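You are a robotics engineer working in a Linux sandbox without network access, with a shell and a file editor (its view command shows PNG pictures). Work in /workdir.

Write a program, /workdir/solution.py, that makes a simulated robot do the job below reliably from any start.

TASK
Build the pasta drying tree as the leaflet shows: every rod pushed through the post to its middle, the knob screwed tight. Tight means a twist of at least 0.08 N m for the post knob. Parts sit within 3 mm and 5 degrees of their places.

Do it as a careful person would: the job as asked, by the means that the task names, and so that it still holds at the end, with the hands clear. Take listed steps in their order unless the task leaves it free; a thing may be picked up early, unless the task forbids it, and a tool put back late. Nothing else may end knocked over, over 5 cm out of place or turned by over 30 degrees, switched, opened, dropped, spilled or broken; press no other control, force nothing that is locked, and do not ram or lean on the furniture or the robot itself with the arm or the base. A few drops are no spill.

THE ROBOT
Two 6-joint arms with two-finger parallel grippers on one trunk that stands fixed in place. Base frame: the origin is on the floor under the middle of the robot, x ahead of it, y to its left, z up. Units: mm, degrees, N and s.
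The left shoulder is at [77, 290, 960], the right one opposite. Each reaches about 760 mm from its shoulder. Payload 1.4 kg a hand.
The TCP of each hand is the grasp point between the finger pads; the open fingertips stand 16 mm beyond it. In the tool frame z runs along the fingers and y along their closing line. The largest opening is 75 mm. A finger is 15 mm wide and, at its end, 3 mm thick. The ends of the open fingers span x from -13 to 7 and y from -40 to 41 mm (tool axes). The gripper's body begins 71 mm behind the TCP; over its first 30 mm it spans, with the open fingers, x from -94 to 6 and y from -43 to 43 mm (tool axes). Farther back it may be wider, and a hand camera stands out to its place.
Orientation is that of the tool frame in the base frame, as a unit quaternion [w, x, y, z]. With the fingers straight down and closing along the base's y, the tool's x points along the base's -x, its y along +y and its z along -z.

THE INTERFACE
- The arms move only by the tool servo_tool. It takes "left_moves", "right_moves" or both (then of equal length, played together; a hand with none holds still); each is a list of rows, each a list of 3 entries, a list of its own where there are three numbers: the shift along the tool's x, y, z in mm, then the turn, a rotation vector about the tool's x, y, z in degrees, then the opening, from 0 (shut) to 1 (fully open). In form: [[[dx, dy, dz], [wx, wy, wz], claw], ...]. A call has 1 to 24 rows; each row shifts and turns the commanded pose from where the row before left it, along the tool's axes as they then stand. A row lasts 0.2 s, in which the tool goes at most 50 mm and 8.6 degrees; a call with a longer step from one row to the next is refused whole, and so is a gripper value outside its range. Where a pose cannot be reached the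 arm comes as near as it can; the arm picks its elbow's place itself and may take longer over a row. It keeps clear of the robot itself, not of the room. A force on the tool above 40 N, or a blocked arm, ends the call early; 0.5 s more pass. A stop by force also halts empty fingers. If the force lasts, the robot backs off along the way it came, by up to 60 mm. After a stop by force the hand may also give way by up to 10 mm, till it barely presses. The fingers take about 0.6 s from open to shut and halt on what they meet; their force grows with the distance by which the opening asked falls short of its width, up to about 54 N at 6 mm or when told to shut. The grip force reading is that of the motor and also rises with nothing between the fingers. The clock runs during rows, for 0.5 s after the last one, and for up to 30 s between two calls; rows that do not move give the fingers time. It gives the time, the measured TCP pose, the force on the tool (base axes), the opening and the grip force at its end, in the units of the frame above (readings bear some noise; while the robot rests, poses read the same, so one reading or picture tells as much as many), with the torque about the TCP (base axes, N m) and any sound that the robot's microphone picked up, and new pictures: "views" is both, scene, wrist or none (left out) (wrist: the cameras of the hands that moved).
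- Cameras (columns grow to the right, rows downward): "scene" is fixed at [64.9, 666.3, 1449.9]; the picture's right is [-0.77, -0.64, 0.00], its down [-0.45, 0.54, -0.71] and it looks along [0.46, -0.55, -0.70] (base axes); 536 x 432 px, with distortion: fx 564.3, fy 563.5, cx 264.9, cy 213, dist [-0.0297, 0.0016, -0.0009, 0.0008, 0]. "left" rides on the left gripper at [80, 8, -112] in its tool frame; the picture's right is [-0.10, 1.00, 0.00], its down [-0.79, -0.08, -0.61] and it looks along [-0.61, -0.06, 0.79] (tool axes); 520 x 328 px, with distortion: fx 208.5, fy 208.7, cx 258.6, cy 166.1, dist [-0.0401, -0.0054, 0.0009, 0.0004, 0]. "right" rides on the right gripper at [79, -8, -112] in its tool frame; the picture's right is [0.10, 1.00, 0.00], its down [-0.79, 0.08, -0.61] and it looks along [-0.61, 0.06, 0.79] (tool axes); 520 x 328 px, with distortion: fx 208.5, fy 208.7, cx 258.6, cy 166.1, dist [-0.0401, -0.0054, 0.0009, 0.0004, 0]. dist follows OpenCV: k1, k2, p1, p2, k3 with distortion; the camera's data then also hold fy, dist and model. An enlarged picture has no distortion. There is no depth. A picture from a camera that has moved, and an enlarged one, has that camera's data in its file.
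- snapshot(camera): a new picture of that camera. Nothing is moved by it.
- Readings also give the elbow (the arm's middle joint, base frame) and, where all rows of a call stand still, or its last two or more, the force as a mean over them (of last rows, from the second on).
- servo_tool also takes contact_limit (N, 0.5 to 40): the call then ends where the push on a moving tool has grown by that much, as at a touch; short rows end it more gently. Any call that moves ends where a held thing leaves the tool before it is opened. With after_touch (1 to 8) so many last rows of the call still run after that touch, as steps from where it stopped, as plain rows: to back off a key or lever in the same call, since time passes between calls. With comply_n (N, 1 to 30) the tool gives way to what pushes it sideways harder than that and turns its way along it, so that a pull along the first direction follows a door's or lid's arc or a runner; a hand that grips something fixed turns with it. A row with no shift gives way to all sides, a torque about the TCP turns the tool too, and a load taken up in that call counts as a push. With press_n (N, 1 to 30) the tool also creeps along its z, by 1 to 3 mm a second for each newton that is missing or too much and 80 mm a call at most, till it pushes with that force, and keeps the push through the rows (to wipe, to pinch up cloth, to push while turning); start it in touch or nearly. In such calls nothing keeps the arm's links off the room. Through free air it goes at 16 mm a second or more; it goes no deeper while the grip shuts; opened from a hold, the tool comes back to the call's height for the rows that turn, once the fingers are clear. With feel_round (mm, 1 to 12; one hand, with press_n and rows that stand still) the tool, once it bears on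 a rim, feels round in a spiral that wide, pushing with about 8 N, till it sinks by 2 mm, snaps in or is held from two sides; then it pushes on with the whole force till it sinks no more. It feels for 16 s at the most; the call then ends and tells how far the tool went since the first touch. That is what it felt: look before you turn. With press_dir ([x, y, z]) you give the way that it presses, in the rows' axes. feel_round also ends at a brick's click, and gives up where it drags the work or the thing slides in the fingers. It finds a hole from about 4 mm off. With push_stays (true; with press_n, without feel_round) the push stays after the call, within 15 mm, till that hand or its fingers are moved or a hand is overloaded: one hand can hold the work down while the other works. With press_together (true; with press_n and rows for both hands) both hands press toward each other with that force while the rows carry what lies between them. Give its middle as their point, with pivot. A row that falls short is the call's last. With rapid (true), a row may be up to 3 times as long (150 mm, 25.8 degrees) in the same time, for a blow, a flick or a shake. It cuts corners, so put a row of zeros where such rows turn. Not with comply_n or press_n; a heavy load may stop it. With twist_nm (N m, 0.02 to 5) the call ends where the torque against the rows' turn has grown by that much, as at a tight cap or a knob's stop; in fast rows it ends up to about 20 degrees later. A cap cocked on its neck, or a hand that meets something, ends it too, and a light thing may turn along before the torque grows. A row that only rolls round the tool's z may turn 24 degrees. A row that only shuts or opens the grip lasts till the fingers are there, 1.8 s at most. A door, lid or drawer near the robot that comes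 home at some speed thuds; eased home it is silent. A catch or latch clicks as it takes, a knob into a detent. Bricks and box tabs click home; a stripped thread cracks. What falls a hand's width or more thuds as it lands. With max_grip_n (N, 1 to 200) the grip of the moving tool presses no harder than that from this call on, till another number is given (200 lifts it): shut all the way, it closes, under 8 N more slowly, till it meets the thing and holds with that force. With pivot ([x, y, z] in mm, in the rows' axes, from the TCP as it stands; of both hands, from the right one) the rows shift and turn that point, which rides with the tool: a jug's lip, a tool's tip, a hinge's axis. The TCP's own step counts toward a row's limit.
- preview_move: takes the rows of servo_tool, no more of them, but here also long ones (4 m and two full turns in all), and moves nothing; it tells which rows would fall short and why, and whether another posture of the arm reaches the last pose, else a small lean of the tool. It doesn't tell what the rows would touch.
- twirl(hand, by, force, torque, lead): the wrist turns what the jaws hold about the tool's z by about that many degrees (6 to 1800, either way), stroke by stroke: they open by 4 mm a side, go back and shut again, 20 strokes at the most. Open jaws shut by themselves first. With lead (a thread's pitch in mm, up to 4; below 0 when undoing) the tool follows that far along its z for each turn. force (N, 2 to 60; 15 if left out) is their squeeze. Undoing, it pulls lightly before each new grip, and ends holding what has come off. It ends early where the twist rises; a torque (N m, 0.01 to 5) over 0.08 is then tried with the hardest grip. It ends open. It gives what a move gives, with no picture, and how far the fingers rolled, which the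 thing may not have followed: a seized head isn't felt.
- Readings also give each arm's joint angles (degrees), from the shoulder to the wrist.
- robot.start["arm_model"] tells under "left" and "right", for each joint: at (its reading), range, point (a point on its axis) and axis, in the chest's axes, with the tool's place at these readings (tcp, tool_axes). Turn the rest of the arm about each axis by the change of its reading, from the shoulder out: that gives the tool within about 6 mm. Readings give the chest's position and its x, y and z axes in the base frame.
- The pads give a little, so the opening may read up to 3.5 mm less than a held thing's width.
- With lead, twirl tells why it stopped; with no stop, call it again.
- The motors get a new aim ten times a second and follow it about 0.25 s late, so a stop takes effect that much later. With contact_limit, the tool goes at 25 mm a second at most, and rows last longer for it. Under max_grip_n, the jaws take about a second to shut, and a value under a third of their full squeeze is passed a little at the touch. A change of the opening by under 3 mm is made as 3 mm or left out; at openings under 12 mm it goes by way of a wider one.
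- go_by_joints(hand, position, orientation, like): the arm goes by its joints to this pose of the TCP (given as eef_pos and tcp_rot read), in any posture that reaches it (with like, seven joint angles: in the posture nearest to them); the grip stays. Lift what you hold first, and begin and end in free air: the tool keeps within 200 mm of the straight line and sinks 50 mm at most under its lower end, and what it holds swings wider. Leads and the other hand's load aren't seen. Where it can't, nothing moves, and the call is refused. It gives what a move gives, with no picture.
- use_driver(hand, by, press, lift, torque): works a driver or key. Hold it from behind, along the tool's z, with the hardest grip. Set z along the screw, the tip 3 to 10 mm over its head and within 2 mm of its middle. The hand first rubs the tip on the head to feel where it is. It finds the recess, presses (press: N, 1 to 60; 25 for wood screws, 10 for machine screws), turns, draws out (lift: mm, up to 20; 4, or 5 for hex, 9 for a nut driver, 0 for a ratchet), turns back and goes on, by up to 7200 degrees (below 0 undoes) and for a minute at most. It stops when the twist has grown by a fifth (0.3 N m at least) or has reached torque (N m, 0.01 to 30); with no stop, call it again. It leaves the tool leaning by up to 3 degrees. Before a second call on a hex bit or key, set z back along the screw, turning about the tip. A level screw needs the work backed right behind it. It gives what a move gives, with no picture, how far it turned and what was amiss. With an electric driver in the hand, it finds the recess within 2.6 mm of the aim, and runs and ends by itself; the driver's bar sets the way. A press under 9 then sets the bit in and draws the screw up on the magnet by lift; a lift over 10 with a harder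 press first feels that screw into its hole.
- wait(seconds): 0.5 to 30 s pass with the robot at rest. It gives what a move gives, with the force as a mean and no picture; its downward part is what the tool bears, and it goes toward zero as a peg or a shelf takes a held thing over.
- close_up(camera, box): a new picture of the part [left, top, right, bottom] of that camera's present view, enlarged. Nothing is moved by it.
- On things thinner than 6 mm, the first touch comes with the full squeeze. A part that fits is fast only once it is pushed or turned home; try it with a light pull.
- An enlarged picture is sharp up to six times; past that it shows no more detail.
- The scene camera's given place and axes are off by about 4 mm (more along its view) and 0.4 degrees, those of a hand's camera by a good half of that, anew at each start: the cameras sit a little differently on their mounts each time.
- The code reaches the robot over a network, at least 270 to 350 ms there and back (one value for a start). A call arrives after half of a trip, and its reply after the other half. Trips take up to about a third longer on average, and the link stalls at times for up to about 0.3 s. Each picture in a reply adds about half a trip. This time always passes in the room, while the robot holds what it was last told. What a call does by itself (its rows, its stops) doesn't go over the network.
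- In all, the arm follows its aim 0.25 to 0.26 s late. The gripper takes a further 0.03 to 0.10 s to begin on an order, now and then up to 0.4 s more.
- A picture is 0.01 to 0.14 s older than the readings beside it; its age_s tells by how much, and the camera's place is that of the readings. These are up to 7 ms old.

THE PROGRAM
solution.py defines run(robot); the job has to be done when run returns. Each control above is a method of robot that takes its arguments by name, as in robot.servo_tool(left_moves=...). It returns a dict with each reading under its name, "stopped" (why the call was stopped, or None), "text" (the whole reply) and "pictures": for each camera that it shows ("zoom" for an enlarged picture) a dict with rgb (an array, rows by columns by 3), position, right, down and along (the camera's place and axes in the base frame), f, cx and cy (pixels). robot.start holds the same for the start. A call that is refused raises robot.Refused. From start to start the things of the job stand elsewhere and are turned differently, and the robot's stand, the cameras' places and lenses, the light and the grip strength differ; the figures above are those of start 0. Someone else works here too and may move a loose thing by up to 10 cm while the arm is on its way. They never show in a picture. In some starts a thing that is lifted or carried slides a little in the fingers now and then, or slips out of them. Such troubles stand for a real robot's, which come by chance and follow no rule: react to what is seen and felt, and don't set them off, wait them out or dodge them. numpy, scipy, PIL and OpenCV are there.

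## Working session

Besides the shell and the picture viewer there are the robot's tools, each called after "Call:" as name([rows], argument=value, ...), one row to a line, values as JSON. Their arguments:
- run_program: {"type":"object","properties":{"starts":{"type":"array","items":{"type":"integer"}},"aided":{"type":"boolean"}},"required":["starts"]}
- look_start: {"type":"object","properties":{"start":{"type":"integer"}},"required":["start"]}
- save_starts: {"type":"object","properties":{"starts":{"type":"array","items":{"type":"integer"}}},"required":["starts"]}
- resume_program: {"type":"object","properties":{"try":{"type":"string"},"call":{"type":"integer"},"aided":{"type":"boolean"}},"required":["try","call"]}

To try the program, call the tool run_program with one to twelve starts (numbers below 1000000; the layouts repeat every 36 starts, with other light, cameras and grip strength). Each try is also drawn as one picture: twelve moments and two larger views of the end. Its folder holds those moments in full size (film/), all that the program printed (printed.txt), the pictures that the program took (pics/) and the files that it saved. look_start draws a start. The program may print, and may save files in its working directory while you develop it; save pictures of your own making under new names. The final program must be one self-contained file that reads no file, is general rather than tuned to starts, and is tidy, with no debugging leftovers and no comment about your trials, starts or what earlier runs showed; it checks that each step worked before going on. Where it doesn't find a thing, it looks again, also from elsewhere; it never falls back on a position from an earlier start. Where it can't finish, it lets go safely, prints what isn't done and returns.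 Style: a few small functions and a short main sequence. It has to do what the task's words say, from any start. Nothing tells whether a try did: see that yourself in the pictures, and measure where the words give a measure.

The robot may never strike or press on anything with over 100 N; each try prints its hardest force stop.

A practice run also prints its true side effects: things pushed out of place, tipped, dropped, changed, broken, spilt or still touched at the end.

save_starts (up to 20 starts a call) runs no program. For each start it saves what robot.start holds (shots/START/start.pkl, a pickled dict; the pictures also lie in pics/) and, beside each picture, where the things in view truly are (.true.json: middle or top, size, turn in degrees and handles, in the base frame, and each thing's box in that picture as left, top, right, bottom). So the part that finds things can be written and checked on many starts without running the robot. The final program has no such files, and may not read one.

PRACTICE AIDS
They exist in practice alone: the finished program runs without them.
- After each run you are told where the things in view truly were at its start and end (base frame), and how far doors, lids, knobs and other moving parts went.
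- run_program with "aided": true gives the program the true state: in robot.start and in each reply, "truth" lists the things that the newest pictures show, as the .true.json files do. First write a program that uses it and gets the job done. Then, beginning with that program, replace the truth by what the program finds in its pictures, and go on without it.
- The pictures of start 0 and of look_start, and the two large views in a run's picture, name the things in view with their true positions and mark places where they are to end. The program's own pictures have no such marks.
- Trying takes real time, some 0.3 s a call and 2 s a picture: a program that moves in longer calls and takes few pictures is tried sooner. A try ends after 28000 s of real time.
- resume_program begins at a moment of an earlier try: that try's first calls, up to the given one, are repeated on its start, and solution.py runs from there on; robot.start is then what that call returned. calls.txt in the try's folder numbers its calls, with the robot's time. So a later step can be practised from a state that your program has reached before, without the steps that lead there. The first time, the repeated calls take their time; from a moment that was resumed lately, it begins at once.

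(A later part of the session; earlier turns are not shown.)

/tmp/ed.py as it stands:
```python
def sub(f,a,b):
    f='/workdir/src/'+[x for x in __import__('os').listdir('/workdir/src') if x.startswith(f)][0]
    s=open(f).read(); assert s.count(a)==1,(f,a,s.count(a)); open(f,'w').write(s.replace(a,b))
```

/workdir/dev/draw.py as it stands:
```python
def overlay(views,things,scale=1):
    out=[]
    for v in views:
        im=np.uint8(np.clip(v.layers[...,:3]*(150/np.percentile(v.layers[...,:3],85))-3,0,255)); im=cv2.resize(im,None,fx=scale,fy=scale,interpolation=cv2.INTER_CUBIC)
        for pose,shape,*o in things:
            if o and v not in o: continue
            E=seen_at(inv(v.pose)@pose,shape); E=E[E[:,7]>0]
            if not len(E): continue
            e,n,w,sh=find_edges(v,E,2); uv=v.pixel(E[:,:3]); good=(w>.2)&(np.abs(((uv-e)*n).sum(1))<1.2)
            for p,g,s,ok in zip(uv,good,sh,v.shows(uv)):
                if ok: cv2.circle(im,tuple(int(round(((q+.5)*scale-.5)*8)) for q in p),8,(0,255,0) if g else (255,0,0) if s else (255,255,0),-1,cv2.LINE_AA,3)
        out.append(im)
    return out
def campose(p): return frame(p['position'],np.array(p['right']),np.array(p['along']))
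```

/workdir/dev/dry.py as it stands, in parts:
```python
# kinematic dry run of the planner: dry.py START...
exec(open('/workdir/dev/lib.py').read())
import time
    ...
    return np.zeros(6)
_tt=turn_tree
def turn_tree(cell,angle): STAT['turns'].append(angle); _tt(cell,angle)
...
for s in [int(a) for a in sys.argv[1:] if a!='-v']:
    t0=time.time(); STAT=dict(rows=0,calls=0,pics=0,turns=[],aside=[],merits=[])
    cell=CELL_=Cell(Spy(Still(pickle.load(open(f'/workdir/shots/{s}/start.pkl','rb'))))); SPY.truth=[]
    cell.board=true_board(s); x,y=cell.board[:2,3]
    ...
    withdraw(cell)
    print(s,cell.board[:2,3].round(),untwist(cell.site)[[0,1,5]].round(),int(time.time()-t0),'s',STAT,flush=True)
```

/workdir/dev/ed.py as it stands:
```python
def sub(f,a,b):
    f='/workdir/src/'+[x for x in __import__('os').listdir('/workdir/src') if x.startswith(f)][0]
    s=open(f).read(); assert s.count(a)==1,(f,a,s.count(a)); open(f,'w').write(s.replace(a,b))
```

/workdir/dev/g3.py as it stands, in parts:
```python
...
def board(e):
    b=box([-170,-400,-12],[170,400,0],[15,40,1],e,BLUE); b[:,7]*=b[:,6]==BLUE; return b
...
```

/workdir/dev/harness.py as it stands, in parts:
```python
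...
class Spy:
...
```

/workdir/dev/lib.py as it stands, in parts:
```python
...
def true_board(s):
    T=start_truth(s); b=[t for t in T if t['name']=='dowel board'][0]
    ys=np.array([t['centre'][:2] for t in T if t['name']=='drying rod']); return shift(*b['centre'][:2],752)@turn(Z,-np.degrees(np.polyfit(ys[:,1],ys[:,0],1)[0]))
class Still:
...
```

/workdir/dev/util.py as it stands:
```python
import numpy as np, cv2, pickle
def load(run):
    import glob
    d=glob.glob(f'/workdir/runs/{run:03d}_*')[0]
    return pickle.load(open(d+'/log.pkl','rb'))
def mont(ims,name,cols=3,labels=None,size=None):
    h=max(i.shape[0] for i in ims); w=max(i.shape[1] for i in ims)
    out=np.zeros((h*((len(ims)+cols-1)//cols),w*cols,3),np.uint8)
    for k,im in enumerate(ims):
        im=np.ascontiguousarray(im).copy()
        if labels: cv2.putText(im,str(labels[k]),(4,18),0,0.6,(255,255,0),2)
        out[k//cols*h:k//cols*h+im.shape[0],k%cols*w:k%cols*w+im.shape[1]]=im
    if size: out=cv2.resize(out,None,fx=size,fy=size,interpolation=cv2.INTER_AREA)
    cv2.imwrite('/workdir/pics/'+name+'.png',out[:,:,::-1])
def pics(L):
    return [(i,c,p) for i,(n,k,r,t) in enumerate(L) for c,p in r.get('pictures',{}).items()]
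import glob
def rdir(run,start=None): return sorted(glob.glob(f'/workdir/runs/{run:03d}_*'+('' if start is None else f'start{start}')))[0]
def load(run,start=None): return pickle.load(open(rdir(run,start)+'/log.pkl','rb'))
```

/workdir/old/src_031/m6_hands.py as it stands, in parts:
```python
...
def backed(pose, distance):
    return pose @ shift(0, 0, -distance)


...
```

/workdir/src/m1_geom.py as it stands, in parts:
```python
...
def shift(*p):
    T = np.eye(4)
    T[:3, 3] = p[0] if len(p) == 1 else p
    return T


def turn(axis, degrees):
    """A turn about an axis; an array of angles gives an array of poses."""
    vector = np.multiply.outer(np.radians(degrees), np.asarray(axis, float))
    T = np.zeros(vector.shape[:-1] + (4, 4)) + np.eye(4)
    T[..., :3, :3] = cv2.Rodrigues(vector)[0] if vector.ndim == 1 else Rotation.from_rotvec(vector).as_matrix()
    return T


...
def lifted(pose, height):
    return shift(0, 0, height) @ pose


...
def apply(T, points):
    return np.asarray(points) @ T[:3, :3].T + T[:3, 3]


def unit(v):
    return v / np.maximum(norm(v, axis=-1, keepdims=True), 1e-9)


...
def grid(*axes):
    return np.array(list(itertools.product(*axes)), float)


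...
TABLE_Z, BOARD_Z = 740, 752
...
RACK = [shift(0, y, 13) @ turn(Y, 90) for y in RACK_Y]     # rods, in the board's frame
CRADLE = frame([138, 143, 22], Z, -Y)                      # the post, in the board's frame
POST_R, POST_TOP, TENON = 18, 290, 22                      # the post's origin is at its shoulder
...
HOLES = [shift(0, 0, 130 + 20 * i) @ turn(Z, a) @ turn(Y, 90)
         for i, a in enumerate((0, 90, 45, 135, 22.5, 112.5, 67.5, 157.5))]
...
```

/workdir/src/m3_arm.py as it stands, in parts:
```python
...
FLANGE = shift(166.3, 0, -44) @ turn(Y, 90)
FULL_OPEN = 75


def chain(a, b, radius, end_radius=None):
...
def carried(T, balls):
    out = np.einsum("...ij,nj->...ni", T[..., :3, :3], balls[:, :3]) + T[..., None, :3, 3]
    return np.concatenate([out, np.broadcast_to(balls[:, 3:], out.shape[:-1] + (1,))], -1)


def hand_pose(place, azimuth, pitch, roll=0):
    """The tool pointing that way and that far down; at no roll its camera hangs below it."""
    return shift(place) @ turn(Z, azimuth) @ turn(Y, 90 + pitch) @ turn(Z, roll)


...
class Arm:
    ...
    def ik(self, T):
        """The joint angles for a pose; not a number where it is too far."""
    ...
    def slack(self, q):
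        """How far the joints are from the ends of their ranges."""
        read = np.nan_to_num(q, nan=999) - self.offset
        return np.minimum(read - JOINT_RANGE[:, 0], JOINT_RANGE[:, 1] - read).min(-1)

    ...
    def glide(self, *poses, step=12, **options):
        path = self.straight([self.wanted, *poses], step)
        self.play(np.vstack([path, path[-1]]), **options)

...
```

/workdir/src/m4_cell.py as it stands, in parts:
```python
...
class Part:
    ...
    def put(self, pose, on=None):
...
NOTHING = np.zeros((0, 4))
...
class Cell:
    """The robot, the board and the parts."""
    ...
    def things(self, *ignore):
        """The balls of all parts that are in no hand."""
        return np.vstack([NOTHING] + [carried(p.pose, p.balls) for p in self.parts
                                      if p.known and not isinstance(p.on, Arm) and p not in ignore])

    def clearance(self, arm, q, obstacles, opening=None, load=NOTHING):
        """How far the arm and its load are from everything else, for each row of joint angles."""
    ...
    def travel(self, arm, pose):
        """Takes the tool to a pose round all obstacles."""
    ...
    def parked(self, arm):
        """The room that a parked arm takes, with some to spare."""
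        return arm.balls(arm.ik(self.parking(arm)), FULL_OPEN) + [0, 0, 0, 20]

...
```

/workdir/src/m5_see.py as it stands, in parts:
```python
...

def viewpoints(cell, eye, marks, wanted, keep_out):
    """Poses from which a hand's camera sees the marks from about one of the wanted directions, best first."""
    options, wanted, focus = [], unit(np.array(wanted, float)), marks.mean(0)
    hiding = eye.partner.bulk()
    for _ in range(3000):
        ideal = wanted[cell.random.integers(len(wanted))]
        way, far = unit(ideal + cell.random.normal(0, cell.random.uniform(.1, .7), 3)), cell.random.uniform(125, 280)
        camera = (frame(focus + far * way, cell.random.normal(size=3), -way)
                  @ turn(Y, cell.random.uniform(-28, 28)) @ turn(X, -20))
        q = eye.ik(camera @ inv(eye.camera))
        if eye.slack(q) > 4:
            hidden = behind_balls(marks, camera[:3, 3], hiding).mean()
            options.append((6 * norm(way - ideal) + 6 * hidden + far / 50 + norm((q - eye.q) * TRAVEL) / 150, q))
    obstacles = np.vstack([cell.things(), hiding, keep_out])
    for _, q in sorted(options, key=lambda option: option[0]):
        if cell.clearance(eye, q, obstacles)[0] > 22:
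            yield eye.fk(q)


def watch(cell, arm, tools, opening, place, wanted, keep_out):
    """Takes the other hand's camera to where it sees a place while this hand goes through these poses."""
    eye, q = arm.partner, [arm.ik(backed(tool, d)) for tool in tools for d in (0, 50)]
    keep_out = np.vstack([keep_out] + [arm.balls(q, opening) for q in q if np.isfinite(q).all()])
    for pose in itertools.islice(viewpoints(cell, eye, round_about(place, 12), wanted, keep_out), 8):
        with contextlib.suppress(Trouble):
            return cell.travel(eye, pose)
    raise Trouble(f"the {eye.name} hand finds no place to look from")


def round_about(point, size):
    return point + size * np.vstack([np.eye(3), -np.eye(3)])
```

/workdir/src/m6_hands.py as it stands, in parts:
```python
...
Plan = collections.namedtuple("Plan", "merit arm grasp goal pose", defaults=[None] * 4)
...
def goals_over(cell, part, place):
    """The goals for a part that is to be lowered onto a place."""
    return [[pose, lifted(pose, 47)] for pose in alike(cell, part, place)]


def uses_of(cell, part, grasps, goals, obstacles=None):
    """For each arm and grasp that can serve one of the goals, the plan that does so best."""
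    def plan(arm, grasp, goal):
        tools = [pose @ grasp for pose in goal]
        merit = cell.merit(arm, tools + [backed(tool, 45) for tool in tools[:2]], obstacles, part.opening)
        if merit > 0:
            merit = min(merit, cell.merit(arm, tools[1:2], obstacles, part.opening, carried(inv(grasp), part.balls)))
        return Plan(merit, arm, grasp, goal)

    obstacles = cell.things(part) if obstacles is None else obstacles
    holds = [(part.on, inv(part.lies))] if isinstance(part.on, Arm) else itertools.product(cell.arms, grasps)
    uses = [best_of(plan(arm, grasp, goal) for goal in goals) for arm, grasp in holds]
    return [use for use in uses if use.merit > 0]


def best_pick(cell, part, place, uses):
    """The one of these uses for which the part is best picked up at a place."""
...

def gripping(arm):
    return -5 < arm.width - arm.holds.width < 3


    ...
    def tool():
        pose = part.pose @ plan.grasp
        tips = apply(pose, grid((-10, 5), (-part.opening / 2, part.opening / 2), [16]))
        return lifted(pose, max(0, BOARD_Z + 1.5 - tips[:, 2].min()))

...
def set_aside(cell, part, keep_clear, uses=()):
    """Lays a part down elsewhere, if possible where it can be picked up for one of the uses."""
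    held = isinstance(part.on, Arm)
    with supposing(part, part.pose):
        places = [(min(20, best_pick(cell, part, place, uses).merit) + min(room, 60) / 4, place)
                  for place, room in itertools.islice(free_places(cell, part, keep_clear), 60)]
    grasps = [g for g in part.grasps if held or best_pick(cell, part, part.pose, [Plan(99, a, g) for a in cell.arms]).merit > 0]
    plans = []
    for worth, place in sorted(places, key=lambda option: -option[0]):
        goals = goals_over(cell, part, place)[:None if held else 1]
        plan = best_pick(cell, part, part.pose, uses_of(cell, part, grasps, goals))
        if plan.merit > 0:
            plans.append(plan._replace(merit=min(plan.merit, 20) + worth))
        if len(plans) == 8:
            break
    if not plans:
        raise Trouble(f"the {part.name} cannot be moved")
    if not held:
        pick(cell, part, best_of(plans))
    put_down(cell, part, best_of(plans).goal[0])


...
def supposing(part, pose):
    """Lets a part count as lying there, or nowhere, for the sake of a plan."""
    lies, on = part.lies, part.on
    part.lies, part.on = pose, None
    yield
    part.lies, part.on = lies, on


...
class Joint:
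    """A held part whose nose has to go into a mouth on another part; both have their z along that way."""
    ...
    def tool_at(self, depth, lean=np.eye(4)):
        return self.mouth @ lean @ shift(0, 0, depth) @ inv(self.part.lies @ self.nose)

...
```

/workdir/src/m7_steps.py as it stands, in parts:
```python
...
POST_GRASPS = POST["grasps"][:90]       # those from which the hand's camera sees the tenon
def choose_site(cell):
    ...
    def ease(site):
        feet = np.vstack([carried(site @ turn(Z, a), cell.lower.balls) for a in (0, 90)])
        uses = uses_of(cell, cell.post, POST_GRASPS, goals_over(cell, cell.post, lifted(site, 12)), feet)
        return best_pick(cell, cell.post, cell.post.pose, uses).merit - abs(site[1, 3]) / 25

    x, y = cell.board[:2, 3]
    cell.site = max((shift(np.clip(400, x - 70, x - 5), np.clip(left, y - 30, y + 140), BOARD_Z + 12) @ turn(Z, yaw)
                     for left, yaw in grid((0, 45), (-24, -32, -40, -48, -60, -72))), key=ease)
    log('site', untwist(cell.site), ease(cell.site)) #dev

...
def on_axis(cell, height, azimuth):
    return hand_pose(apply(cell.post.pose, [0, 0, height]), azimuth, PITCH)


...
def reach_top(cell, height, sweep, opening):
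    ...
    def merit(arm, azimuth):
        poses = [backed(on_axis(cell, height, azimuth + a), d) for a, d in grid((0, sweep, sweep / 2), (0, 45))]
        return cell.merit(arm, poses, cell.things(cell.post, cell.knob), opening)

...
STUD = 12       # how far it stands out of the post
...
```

```bash
cd /workdir; cat /tmp/d1.txt /tmp/d2.txt | grep -v -e 'does not sit' | tail -n +8 | grep -v '^1[0-5] ' | cut -c1-280; python3 - <<'E'
exec(open('dev/ed.py').read())
sub('m6','''        merit = cell.merit(arm, tools + [backed(tool, 45) for tool in tools[:2]], obstacles, part.opening)
        if merit > 0:
            merit = min(merit, cell.merit(arm, tools[1:2], obstacles, part.opening, carried(inv(grasp), part.balls)))
''','''        clear = [backed(tool, CLEAR) for tool in tools[:2]]
        merit = cell.merit(arm, tools + clear, obstacles, part.opening)
        if merit > 0:
            load = carried(inv(grasp), part.balls)
            merit = min(merit, cell.merit(arm, [tools[1], clear[1]], obstacles, part.opening, load))
''')
sub('m3','FULL_OPEN = 75\n','FULL_OPEN = 75\nCLEAR = 55                                                 # how far a hand backs away from what it has touched\n')
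import re
for f in ('src/m5_see.py','src/m6_hands.py','src/m7_steps.py'):
    s=open(f).read()
    s=re.sub(r'(backed\((?:[^()]|\([^()]*\))*), (45|55)\)',r'\1, CLEAR)',s)
    s=s.replace('for d in (0, 50)]','for d in (0, CLEAR)]').replace('(0, 45))]\n        return cell.merit','(0, CLEAR))]\n        return cell.merit')
    open(f,'w').write(s)
sub('m5','''def viewpoints(cell, eye, marks, wanted, keep_out):
''','''def viewpoints(cell, eye, marks, wanted, keep_out, margin):
''')
sub('m5','cell.clearance(eye, q, obstacles)[0] > 22','cell.clearance(eye, q, obstacles)[0] > margin')
sub('m5','cell.random.uniform(125, 280)','cell.random.uniform(125, 320)')
sub('m5','''    for pose in itertools.islice(viewpoints(cell, eye, round_about(place, 12), wanted, keep_out), 8):
        with contextlib.suppress(Trouble):
            return cell.travel(eye, pose)
''','''    for margin in (22, 22, 18, 18, 14, 14):
        for pose in itertools.islice(viewpoints(cell, eye, round_about(place, 12), wanted, keep_out, margin), 4):
            with contextlib.suppress(Trouble):
                return cell.travel(eye, pose)
''')
d=open('dev/dry.py').read()
d=d.replace("_tt=turn_tree","""_seat=Joint.seat
def seat(s,play): _seat(s,play); s.arm.glide(s.tool_at(s.depth))
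Joint.seat=seat
_w=watch
def watch(cell,arm,tools,o,place,wanted,k):
    _w(cell,arm,tools,o,place,wanted,k); e=arm.partner; v=(e.tool@e.camera)[:3,3]-place
    STAT['eye'].append('%d/%d'%(norm(v),np.degrees(np.arccos(max(unit(np.array(wanted,float))@unit(v))))))
_tt=turn_tree""").replace("merits=[])","merits=[],eye=[])").replace("int(time.time()-t0),'s',STAT,","int(time.time()-t0),'s',*[' '.join(map(str,STAT[k]))+' |' for k in ('turns','aside','merits','eye')],")
open('dev/dry.py','w').write(d)
E
grep -n 'CLEAR\|backed' src/m[567]*.py | cut -c1-150
```

```text
5 [432.  -9.] [400.   0. -40.] 55 s {'rows': 2759, 'calls': 239, 'pics': 397, 'turns': [-36, -12, 66], 'aside': [], 'merits': ['l29', 'l17', 'l25', 'r25', 'l25', 'r30', 'l23', 'r29', 'l30', 'r32', 'r30', 'r23']}
6 [389.  11.] [384.   0. -32.] 56 s {'rows': 2841, 'calls': 255, 'pics': 406, 'turns': [-12, -42, 6, -18, 72], 'aside': ['knob'], 'merits': ['l29', 'l26', 'l23', 'r32', 'l32', 'r32', 'l32', 'r23', 'l28', 'r30', 'r32', 'r24']}
7 [ 373. -114.] [368.   0. -72.] 50 s {'rows': 3080, 'calls': 272, 'pics': 429, 'turns': [24, -36, 6, -24, 42], 'aside': ['knob', 'cross foot'], 'merits': ['r29', 'r29', 'r18', 'r30', 'r32', 'l32', 'r32', 'l29', 'r24', 'l32', 'r32', 'r10', 'r24']}
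   near partner -6 [('thread_rod', 149), ('travel', 148)] [393.3 342.3 821.8] [ 255. -310. 1015.]
   near partner 4 [('fit_rod', 250), ('thread_rod', 150)] [ 339.4  -67.1 1041.8] [ 255. -310. 1015.]
the left hand finds no place to look from
the left hand finds no place to look from []
the left hand finds no place to look from
the left hand finds no place to look from []
the left hand finds no place to look from
the left hand finds no place to look from []
the left hand finds no place to look from
the left hand finds no place to look from []
the left hand finds no place to look from
the left hand finds no place to look from []
the knob cannot be moved
the knob cannot be moved []
the knob cannot be moved
the knob cannot be moved []
the knob cannot be moved
the knob cannot be moved []
the knob cannot be moved
the knob cannot be moved []
the knob cannot be moved
the knob cannot be moved []
the knob cannot be moved
the knob cannot be moved []
the knob cannot be moved
the knob cannot be moved []
the knob cannot be moved
the knob cannot be moved []
FAILED screw the knob tight
16 [326. -81.] [321.   0. -72.] 70 s {'rows': 2682, 'calls': 237, 'pics': 389, 'turns': [18, 6, -36, 6, -24, 48], 'aside': ['cross foot', 'knob', 'knob', 'knob', 'knob', 'knob', 'knob', 'knob', 'knob'], 'merits': ['r29', 'r29', 'l0', 'r29', 'l32', 'r32', 'l32', 'r21', 'l32', 'r32
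src/m5_see.py:122:    eye, q = arm.partner, [arm.ik(backed(tool, d)) for tool in tools for d in (0, CLEAR)]
src/m6_hands.py:29:        clear = [backed(tool, CLEAR) for tool in tools[:2]]
src/m6_hands.py:49:        ease = cell.merit(use.arm, [tool, backed(tool, 60), lifted(tool, 50)], obstacles, part.opening)
src/m6_hands.py:73:    cell.travel(arm, backed(tool(), 60))
src/m6_hands.py:75:    arm.glide(backed(tool(), 24))
src/m6_hands.py:103:    arm.glide(backed(arm.tool, CLEAR))
src/m6_hands.py:189:        self.mouth_on_base = inv(base.pose) @ backed(goal[0] @ nose, depth)
src/m6_hands.py:263:    joint.arm.glide(backed(joint.arm.tool, CLEAR))
src/m7_steps.py:66:        poses = [backed(on_axis(cell, height, azimuth + a), d) for a, d in grid((0, sweep, sweep / 2), (0, CLEAR))]
src/m7_steps.py:76:    cell.travel(arm, backed(on_axis(cell, height, azimuth), CLEAR))
src/m7_steps.py:91:        arm.glide(backed(arm.tool, CLEAR))
src/m7_steps.py:134:    watch(cell, arm, [backed(threaded, z) @ grasp for z in (0, 65, 130)], ROD["opening"],
src/m7_steps.py:149:    cell.travel(arm, backed(joint.tool_at(-22, dip), CLEAR))
src/m7_steps.py:150:    arm.glide(backed(joint.tool_at(30, dip), CLEAR))
src/m7_steps.py:154:    arm.glide(backed(joint.tool_at(-22, dip), CLEAR), arm.way_out)
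src/m7_steps.py:194:        self.cell.travel(self.arm, backed(self.rod.pose @ self.grasp, CLEAR))
src/m7_steps.py:243:                return self.arm.glide(backed(self.arm.tool, CLEAR))
src/m7_steps.py:283:    arm.glide(backed(arm.tool, CLEAR))
src/m7_steps.py:313:                arm.glide(backed(arm.tool, CLEAR))
src/m7_steps.py:344:        arm.glide(backed(arm.tool, CLEAR), step=8)
```

```bash
cd /workdir; pkill -f dry.py; cat > dev/h6.py <<'E'
exec(open('/workdir/dev/lib.py').read())
st=pickle.load(open('/workdir/shots/16/start.pkl','rb')); cell=Cell(Spy(Still(st))); cell.board=true_board(16)
knob,post=cell.knob,cell.post
for x in (321,345):
  for y in (0,45):
    cell.site=shift(x,y,764); post.put(shift(x,y,776)); knob.put(shift(400,-200,752))
    for r,h in zip(cell.rods,HOLES): r.put(post.pose@h,post)
    top = shift(apply(post.pose, [0, 0, POST_TOP]))
    for arm in cell.arms:
        out=[]
        for azimuth in range(-90, 121, 15):
            goal=[top @ shift(0, 0, z) @ turn(Z, azimuth + a) for z, a in ((0, 0), (STUD + 24, 0), (5, -40))]
            u=[u.merit for u in uses_of(cell,knob,knob.grasps[:1],[goal]) if u.arm is arm]
            def merit(sweep=-60,height=POST_TOP+30):
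                poses = [backed(on_axis(cell, height, azimuth + a), d) for a, d in grid((0, sweep, sweep / 2), (0, CLEAR))]
                return cell.merit(arm, poses, cell.things(cell.post, cell.knob), 54)
            out.append('%d:%s/%d'%(azimuth,int(u[0]) if u else '-',merit()))
        print(x,y,arm.name,*out)
a=cell.right
for az in (0,30,45,60,75,90):
    T=backed(hand_pose([321,0,1090],az,42),55); q=a.ik(T); print(az,q,a.slack(q),cell.clearance(a,q,NOTHING),cell.clearance(a,q,cell.parked(cell.left)))
E
python3 dev/h6.py
```

```text
321 0 left -90:-/-99 -75:-/-99 -60:13/-99 -45:22/-99 -30:18/9 -15:3/3 0:-/-13 15:-/-99 30:-/-99 45:-/-99 60:-/-99 75:-/-99 90:-/-99 105:-/-99 120:-/-99
321 0 right -90:-/-99 -75:-/-99 -60:-/-99 -45:-/-99 -30:-/-99 -15:-/-99 0:-/-99 15:-/-99 30:2/-99 45:20/-99 60:21/-13 75:14/3 90:0/9 105:-/-99 120:-/-99
321 45 left -90:-/-99 -75:-/-99 -60:7/-99 -45:21/-99 -30:19/3 -15:3/3 0:-/-13 15:-/-99 30:-/-99 45:-/-99 60:-/-99 75:-/-99 90:-/-99 105:-/-99 120:-/-99
321 45 right -90:-/-99 -75:-/-99 -60:-/-99 -45:-/-99 -30:-/-99 -15:-/-99 0:-/-99 15:-/-99 30:-/-99 45:15/-99 60:22/-99 75:16/3 90:4/13 105:-/-99 120:-/-99
345 0 left -90:-/-99 -75:-/-99 -60:9/-99 -45:23/-99 -30:19/6 -15:10/18 0:-/2 15:-/-99 30:-/-99 45:-/-99 60:-/-99 75:-/-99 90:-/-99 105:-/-99 120:-/-99
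345 0 right -90:-/-99 -75:-/-99 -60:-/-99 -45:-/-99 -30:-/-99 -15:-/-99 0:-/-99 15:-/-99 30:5/-99 45:22/-99 60:20/2 75:12/18 90:-/6 105:-/-99 120:-/-99
345 45 left -90:-/-99 -75:-/-99 -60:4/-99 -45:21/-99 -30:20/0 -15:13/16 0:-/8 15:-/-99 30:-/-99 45:-/-99 60:-/-99 75:-/-99 90:-/-99 105:-/-99 120:-/-99
345 45 right -90:-/-99 -75:-/-99 -60:-/-99 -45:-/-99 -30:-/-99 -15:-/-99 0:-/-99 15:-/-99 30:-/-99 45:16/-99 60:21/-99 75:14/14 90:-/10 105:-/-99 120:-/-99
0 [ 67.2  11.9  63.3  81.5 133.2  57.9] 4.505803957132798 [-8.6] [-8.6]
30 [ 58.2  -6.4  86.4  55.5 110.6  19.7] 30.466933889725198 [20.5] [20.5]
45 [51.  -9.4 89.8 51.8 94.5  4. ] 34.24249622288701 [52.] [52.]
60 [ 43.4  -8.5  88.8  52.9  77.8 -11.3] 33.107424782581916 [92.1] [92.1]
75 [ 36.9  -3.5  83.2  59.2  62.7 -27.7] 26.80150369059939 [124.3] [124.3]
90 [ 32.3   5.4  72.1  71.8  51.1 -46.6] 14.191866500248295 [141.5] [141.5]
```

```bash
cd /workdir; sed -i 's/^def set_aside(cell,part,\*a): .*/def set_aside(cell,part,*a): STAT["aside"].append(part.name); log("aside from",part.pose[:3,3],[(u.arm.name,int(u.merit)) for u in (a[1] if len(a)>1 else [])][:4]); _sa(cell,part,*a); log("  to",part.pose[:3,3])/' dev/dry.py; python3 dev/dry.py -v 16 | grep -v -e '^  ' -e choose | cut -c1-200 | head -70
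```

```text
site [321.   0. 764.   0.   0. -72.] -17.94689056280714
== lay the lower foot
aside from [293. 124. 764.] []
fetch lower foot right 29.7 [  45.     0.     9.  -173.9    0.    46.6]
== mount the cross foot
fetch cross foot right 27.0 [ 45.   0.   9.   0. 150.   0.]
== stand the post
fetch post right -17.9 [   7.    -2.3   71.1 -140.6   22.3   93.1]
aside from [461.5  64.4 774. ] [('left', 2), ('left', 10), ('left', 10), ('left', 10)]
the post cannot be moved
the post cannot be moved []
fetch post right -17.9 [   7.    -2.3   71.1 -140.6   22.3   93.1]
aside from [461.5  64.4 774. ] [('left', 2), ('left', 10), ('left', 10), ('left', 10)]
the post cannot be moved
the post cannot be moved []
fetch post right -17.9 [   7.    -2.3   71.1 -140.6   22.3   93.1]
aside from [461.5  64.4 774. ] [('left', 2), ('left', 10), ('left', 10), ('left', 10)]
the post cannot be moved
the post cannot be moved []
fetch post right -17.9 [   7.    -2.3   71.1 -140.6   22.3   93.1]
aside from [461.5  64.4 774. ] [('left', 2), ('left', 10), ('left', 10), ('left', 10)]
the post cannot be moved
the post cannot be moved []
fetch post right -17.9 [   7.    -2.3   71.1 -140.6   22.3   93.1]
aside from [461.5  64.4 774. ] [('left', 2), ('left', 10), ('left', 10), ('left', 10)]
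the post cannot be moved
the post cannot be moved []
fetch post right -17.9 [   7.    -2.3   71.1 -140.6   22.3   93.1]
aside from [461.5  64.4 774. ] [('left', 2), ('left', 10), ('left', 10), ('left', 10)]
the post cannot be moved
the post cannot be moved []
fetch post right -17.9 [   7.    -2.3   71.1 -140.6   22.3   93.1]
aside from [461.5  64.4 774. ] [('left', 2), ('left', 10), ('left', 10), ('left', 10)]
the post cannot be moved
the post cannot be moved []
fetch post right -17.9 [   7.    -2.3   71.1 -140.6   22.3   93.1]
aside from [461.5  64.4 774. ] [('left', 2), ('left', 10), ('left', 10), ('left', 10)]
the post cannot be moved
the post cannot be moved []
FAILED stand the post
16 [326. -81.] [321.   0. -72.] 21 s  | cross foot post post post post post post post post | r29 r29 | 289/12 |
```

```bash
cd /workdir; cat > dev/h7.py <<'E'
exec(open('/workdir/dev/lib.py').read())
for s in map(int,sys.argv[1:]):
  st=pickle.load(open(f'/workdir/shots/{s}/start.pkl','rb')); cell=Cell(Spy(Still(st))); cell.board=true_board(s); post=cell.post
  post.put(cell.board@CRADLE); x0,y0=cell.board[:2,3]; print(s,x0,y0)
  for rod, place in zip(cell.rods, RACK): rod.put(cell.board @ place)
  for lean in (10,17,23):
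    G=[turn(Z, r) @ hand_pose([0, 0, 68], 180, lean) @ shift(0, 0, -8) for r in range(-90,90,4)]
    picks={(a.name,k):best_pick(cell,post,post.pose,[Plan(99,a,g)]).merit for a in cell.arms for k,g in enumerate(G)}
    print(' lean',lean,{a.name:[(-90+4*k,int(picks[a.name,k])) for k in range(45) if picks[a.name,k]>0][::3] for a in cell.arms})
    for dx,y in ((-5,0),(20,0),(-5,45),(20,45),(20,-45)):
        out=[]
        for a in cell.arms:
            row=[]
            for az in range(0,121,15):
                az=-a.side*az; T=hand_pose([x0+dx,y,776+68],az,lean)@shift(0,0,-8); tools=[T,lifted(T,47)]
                row.append(int(cell.merit(a,tools+[backed(t,CLEAR) for t in tools],cell.things(post),50)))
            out.append(row)
        print('   ',dx,y,out)
E
python3 dev/h7.py 16 1
```

```text
16 326.0 -81.0
 lean 10 {'left': [(14, 13), (26, 25), (38, 17), (50, 11), (62, 6), (74, 3)], 'right': [(58, 7), (70, 4)]}
    -5 0 [[-85, -71, -99, -99, -99, 0, 0, 2, -99], [-85, -71, -99, -99, -99, 0, 12, 3, -99]]
    20 0 [[-40, -40, -99, -99, -99, 0, 0, 3, -99], [-40, -40, -99, -99, -99, 4, 11, 3, -99]]
    -5 45 [[-85, -99, -99, -99, -99, -99, -14, -99, -99], [-85, -71, -40, -99, -99, 0, 14, 5, -99]]
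    20 45 [[-40, -99, -99, -99, -99, -12, -14, -99, -99], [-40, -40, -10, -99, -99, 4, 18, 4, -99]]
    20 -45 [[-40, -40, -10, -99, -99, 4, 18, 4, -99], [-40, -99, -99, -99, -99, 4, 5, -99, -99]]
 lean 17 {'left': [(26, 19), (38, 17), (50, 10), (62, 6), (74, 3)], 'right': [(46, 9), (58, 7)]}
    -5 0 [[-62, -49, -40, -1, 0, 8, 18, 10, -99], [-62, -49, -40, -1, 0, 8, 18, 10, -99]]
    20 0 [[-40, -40, -18, 2, 5, 14, 17, 10, -99], [-40, -40, -18, 2, 5, 14, 17, 10, -99]]
    -5 45 [[-62, -49, -99, -99, -99, 6, 12, 6, -99], [-62, -49, -40, -1, 7, 13, 25, 12, 4]]
    20 45 [[-40, -40, -99, -99, 0, 12, 12, 4, -99], [-40, -40, -18, 10, 11, 18, 23, 11, 0]]
    20 -45 [[-40, -40, -18, 10, 11, 18, 23, 11, 0], [-40, -40, -99, -99, 0, 12, 12, 4, -99]]
 lean 23 {'left': [(34, 11), (46, 12), (58, 7), (70, 3)], 'right': [(34, 9), (46, 11), (58, 7)]}
    -5 0 [[-42, -40, -40, -4, 5, 13, 24, 16, 0], [-42, -40, -40, -4, 5, 13, 24, 16, 0]]
    20 0 [[-40, -40, -21, 7, 10, 18, 23, 16, -99], [-40, -40, -21, 7, 10, 18, 23, 16, -99]]
    -5 45 [[-42, -40, -40, -99, 0, 11, 19, 16, -99], [-42, -40, -40, -4, 12, 18, 29, 18, 13]]
    20 45 [[-40, -40, -21, 0, 5, 16, 18, 13, -99], [-40, -40, -21, 15, 16, 23, 28, 18, 9]]
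    20 -45 [[-40, -40, -21, 15, 16, 23, 28, 18, 9], [-40, -40, -21, 0, 5, 16, 18, 13, -99]]
1 334.0 14.0
 lean 10 {'left': [(2, 14), (14, 35), (26, 25), (38, 17), (50, 11), (62, 6), (74, 3)], 'right': [(70, 4)]}
    -5 0 [[-69, -55, -99, -99, -99, 1, 12, 3, -99], [-69, -55, -99, -99, -99, 1, 7, 1, -99]]
    20 0 [[-40, -36, -99, -99, -99, 5, 11, 3, -99], [-40, -36, -99, -99, -99, 3, 7, 0, -99]]
    -5 45 [[-69, -99, -99, -99, -99, 0, 5, -99, -99], [-69, -55, -40, -99, -99, 1, 16, 5, -99]]
    20 45 [[-40, -99, -99, -99, -99, 6, 5, -99, -99], [-40, -36, 0, -99, -99, 5, 18, 4, -99]]
    20 -45 [[-40, -36, 0, -99, -99, 5, 18, 4, -99], [-40, -99, -99, -99, -99, -18, -17, -99, -99]]
 lean 17 {'left': [(6, 11), (18, 31), (30, 22), (42, 15), (54, 9), (66, 4)], 'right': [(66, 4)]}
    -5 0 [[-46, -40, -40, 0, 2, 10, 18, 10, -99], [-46, -40, -40, 0, 2, 10, 18, 10, -99]]
    20 0 [[-40, -40, -2, 3, 6, 16, 17, 10, -99], [-40, -40, -2, 3, 6, 16, 17, 10, -99]]
    -5 45 [[-46, -40, -99, -99, -99, 8, 12, 5, -99], [-46, -40, -40, 8, 8, 15, 24, 12, 3]]
    20 45 [[-40, -40, -99, -99, 2, 14, 12, 3, -99], [-40, -40, -2, 11, 13, 20, 23, 11, 0]]
    20 -45 [[-40, -40, -2, 11, 13, 20, 23, 11, 0], [-40, -40, -99, -99, 2, 14, 12, 3, -99]]
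 lean 23 {'left': [(14, 16), (26, 25), (38, 17), (50, 10), (62, 5)], 'right': [(62, 5)]}
    -5 0 [[-40, -40, -40, 5, 6, 15, 24, 16, -99], [-40, -40, -40, 5, 6, 15, 24, 16, -99]]
    20 0 [[-40, -40, -5, 8, 11, 20, 23, 16, -99], [-40, -40, -5, 8, 11, 20, 23, 16, -99]]
    -5 45 [[-40, -40, -40, -99, 2, 12, 19, 15, -99], [-40, -40, -40, 11, 13, 19, 29, 18, 12]]
    20 45 [[-40, -40, -5, 2, 7, 18, 18, 13, -99], [-40, -40, -5, 16, 17, 24, 28, 17, 7]]
    20 -45 [[-40, -40, -5, 16, 17, 24, 28, 17, 7], [-40, -40, -5, 2, 7, 18, 18, 13, -99]]
```

```bash
cd /workdir; python3 - <<'E'
exec(open('dev/ed.py').read())
sub('m6','def uses_of(cell, part, grasps, goals, obstacles=None):','def uses_of(cell, part, grasps, goals):')
sub('m6','    obstacles = cell.things(part) if obstacles is None else obstacles\n','    obstacles = cell.things(part)\n')
sub('m6','''def gripping(arm):''','''def pickable(cell, part, grasps):
    """The grasps with which one of the hands can take a part where it lies."""
    return [g for g in grasps if best_pick(cell, part, part.pose, [Plan(99, arm, g) for arm in cell.arms]).merit > 0]


def gripping(arm):''')
sub('m6','''    grasps = [g for g in part.grasps if held or best_pick(cell, part, part.pose, [Plan(99, a, g) for a in cell.arms]).merit > 0]
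    plans = []
''','''    grasps, plans = pickable(cell, part, part.grasps), []
''')
sub('m7','''        feet = np.vstack([carried(site @ turn(Z, a), cell.lower.balls) for a in (0, 90)])
        uses = uses_of(cell, cell.post, POST_GRASPS, goals_over(cell, cell.post, lifted(site, 12)), feet)
        return best_pick(cell, cell.post, cell.post.pose, uses).merit - abs(site[1, 3]) / 25

    x, y = cell.board[:2, 3]
    cell.site = max((shift(np.clip(400, x - 70, x - 5), np.clip(left, y - 30, y + 140), BOARD_Z + 12) @ turn(Z, yaw)
                     for left, yaw in grid((0, 45), (-24, -32, -40, -48, -60, -72))), key=ease)
''','''        with supposing(cell.lower, site), supposing(cell.cross, site @ turn(Z, 90)), supposing(cell.knob, None):
            uses = uses_of(cell, post, grasps, goals_over(cell, post, lifted(site, 12)))
            return best_pick(cell, post, post.pose, uses).merit - abs(site[1, 3]) / 25

    post, (x, y) = cell.post, cell.board[:2, 3]
    with supposing(cell.lower, None), supposing(cell.cross, None), supposing(cell.knob, None):
        grasps = pickable(cell, post, POST_GRASPS)
    cell.site = max((shift(np.clip(400, x - 70, x - 5), np.clip(left, y - 30, y + 140), BOARD_Z + 12) @ turn(Z, yaw)
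                     for left, yaw in grid((0, 45), range(-84, 90, 12))), key=ease)
''')
E
(python3 dev/dry.py -v 16 > /tmp/d1.txt &  python3 dev/dry.py 1 > /tmp/d2.txt; wait);  grep -v -e '^  ' -e choose -e '^==' /tmp/d1.txt | cut -c1-200 | head -50; cat /tmp/d2.txt
```

```text
site [321.   0. 764.   0.   0.  36.] 10.249350134698348
fetch lower foot right 29.7 [ 45.   0.   9.   0. 150.   0.]
fetch cross foot left 26.2 [ 45.   0.   9.   0. 165.   0.]
fetch post left 10.2 [  6.3   4.3  70.3 124.9  38.2 -92.4]
reach_top left -70 12.0 32.5
fetch rod left 21.8 [ -6.8   0.   78.2 109.6   0.  142.8]
fetch rod right 21.8 [ -6.8   0.   78.2 109.6   0.  142.8]
reach_top left -70 36.0 32.5
fetch rod right 21.8 [ -6.8   0.   78.2 109.6   0.  142.8]
fetch rod left 21.8 [ -6.8   0.   78.2 109.6   0.  142.8]
reach_top left -70 18.0 32.5
fetch rod right 21.4 [ -6.8   0.   78.2 109.6   0.  142.8]
fetch rod left 21.8 [ -6.8   0.   78.2 109.6   0.  142.8]
reach_top left -45 -24.0 32.5
fetch rod right 21.8 [ -6.8   0.   78.2 109.6   0.  142.8]
reach_top left -85 60.0 24.3
fetch rod right 7.4 [ -6.8   0.   78.2 109.6   0.  142.8]
fetch knob right -37.3 [  0.   0.  24.   0. 132.   0.]
aside from [ 179. -132.  752.] [('left', 22), ('right', 22)]
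the knob cannot be moved
the knob cannot be moved []
fetch knob right -37.3 [  0.   0.  24.   0. 132.   0.]
aside from [ 179. -132.  752.] [('left', 22), ('right', 22)]
the knob cannot be moved
the knob cannot be moved []
fetch knob right -37.3 [  0.   0.  24.   0. 132.   0.]
aside from [ 179. -132.  752.] [('left', 22), ('right', 22)]
the knob cannot be moved
the knob cannot be moved []
fetch knob right -37.3 [  0.   0.  24.   0. 132.   0.]
aside from [ 179. -132.  752.] [('left', 22), ('right', 22)]
the knob cannot be moved
the knob cannot be moved []
fetch knob right -37.3 [  0.   0.  24.   0. 132.   0.]
aside from [ 179. -132.  752.] [('left', 22), ('right', 22)]
the knob cannot be moved
the knob cannot be moved []
fetch knob right -37.3 [  0.   0.  24.   0. 132.   0.]
aside from [ 179. -132.  752.] [('left', 22), ('right', 22)]
the knob cannot be moved
the knob cannot be moved []
fetch knob right -37.3 [  0.   0.  24.   0. 132.   0.]
aside from [ 179. -132.  752.] [('left', 22), ('right', 22)]
the knob cannot be moved
the knob cannot be moved []
fetch knob right -37.3 [  0.   0.  24.   0. 132.   0.]
aside from [ 179. -132.  752.] [('left', 22), ('right', 22)]
the knob cannot be moved
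the knob cannot be moved []
FAILED screw the knob tight
1 [334.  14.] [329.   0.  72.] 49 s -18 -6 36 18 -24 72 | knob | r26 l26 l20 l30 r32 r32 l32 r28 l32 r31 r30 l22 | 317/11 233/11 178/2 205/0 181/9 191/4 213/0 191/4 182/3 205/2 172/2 |
```

```bash
cd /workdir; python3 - <<'E'
import sys; sys.path.insert(0,'dev')
from util import *
ims=[cv2.imread(f'shots/{s}/pics/000_{c}.png')[:,:,::-1] for s,c in ((16,'scene'),(16,'right'),(19,'scene'))]
ims+=[cv2.resize(cv2.imread(f)[:,:,::-1],(536,432)) for f in sorted(glob.glob('runs/030_start16/film/*'))[3:6]]
mont(ims,'a',3)
E
```

```text
(no output)
```

View /workdir/pics/a.png

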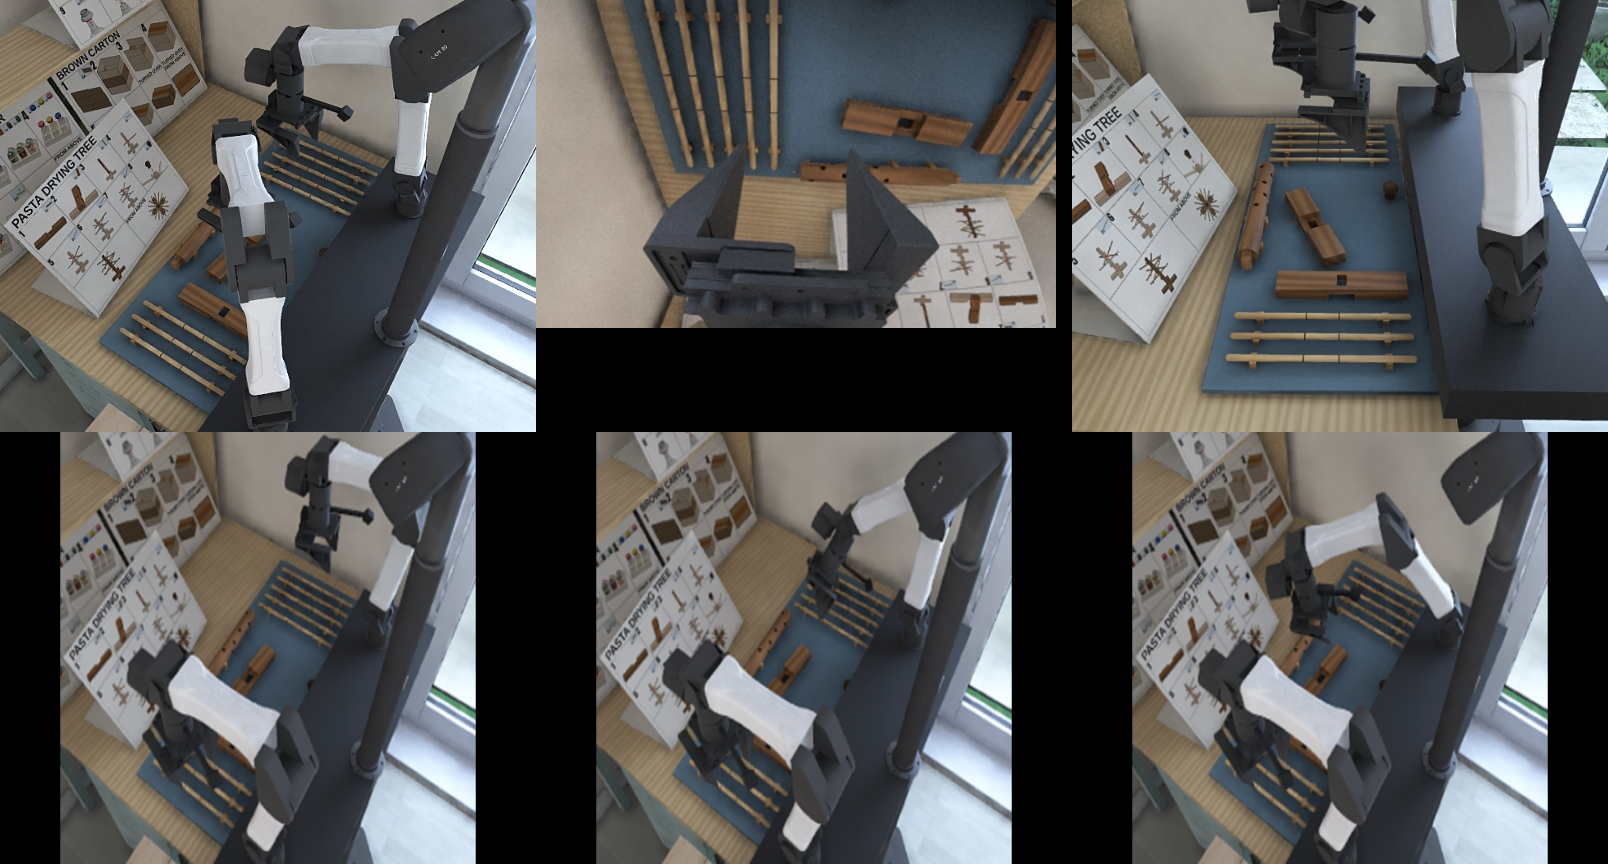

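```bash
cd /workdir; wc -l src/*.py; ls dev | head -80; cat dev/mk.sh
```

```text
  297 src/m1_geom.py
  231 src/m2_vision.py
  237 src/m3_arm.py
  343 src/m4_cell.py
  132 src/m5_see.py
  272 src/m6_hands.py
  407 src/m7_steps.py
 1919 total
base0.py
bench.py
c1.py
cal5.pkl
draw.py
dry.py
e1.py
e10.py
e11.py
e12.py
e13.py
e14.py
e15.py
e16.py
e17.py
e18.py
e19.py
e2.py
e20.py
e3.py
e4.py
e5.py
e6.py
e7.py
e8.py
e9.py
ed.py
f1.py
f2.py
f3.py
g1.py
g2.py
g3.py
g4.py
g5.py
h1.py
h2.py
h3.py
h4.py
h5.py
h6.py
h7.py
harness.py
kin.py
lg.sh
lib.py
mk.sh
plot.py
rod1.py
see.py
t1.py
t10.py
t11.py
t12.py
t13.py
t14.py
t15.py
t16.py
t17.py
t18.py
t19.py
t2.py
t20.py
t21.py
t22.py
t23.py
t24.py
t25.py
t26.py
t27.py
t3.py
t4.py
t5.py
t6.py
t7.py
t8.py
t9.py
util.py
vis0.py
#!/bin/bash
# mk.sh 'resume=..., last=...' [experiment.py] : sources + harness -> solution.py
cd /workdir; cat src/m*.py dev/draw.py dev/harness.py > solution.py
if [ -n "$2" ]; then cat dev/$2 >> solution.py; else printf '@guarded\ndef run(robot): go(robot, %s)\n' "$1" >> solution.py; fi
python3 -c "import ast;ast.parse(open('solution.py').read())" && wc -l solution.py
```

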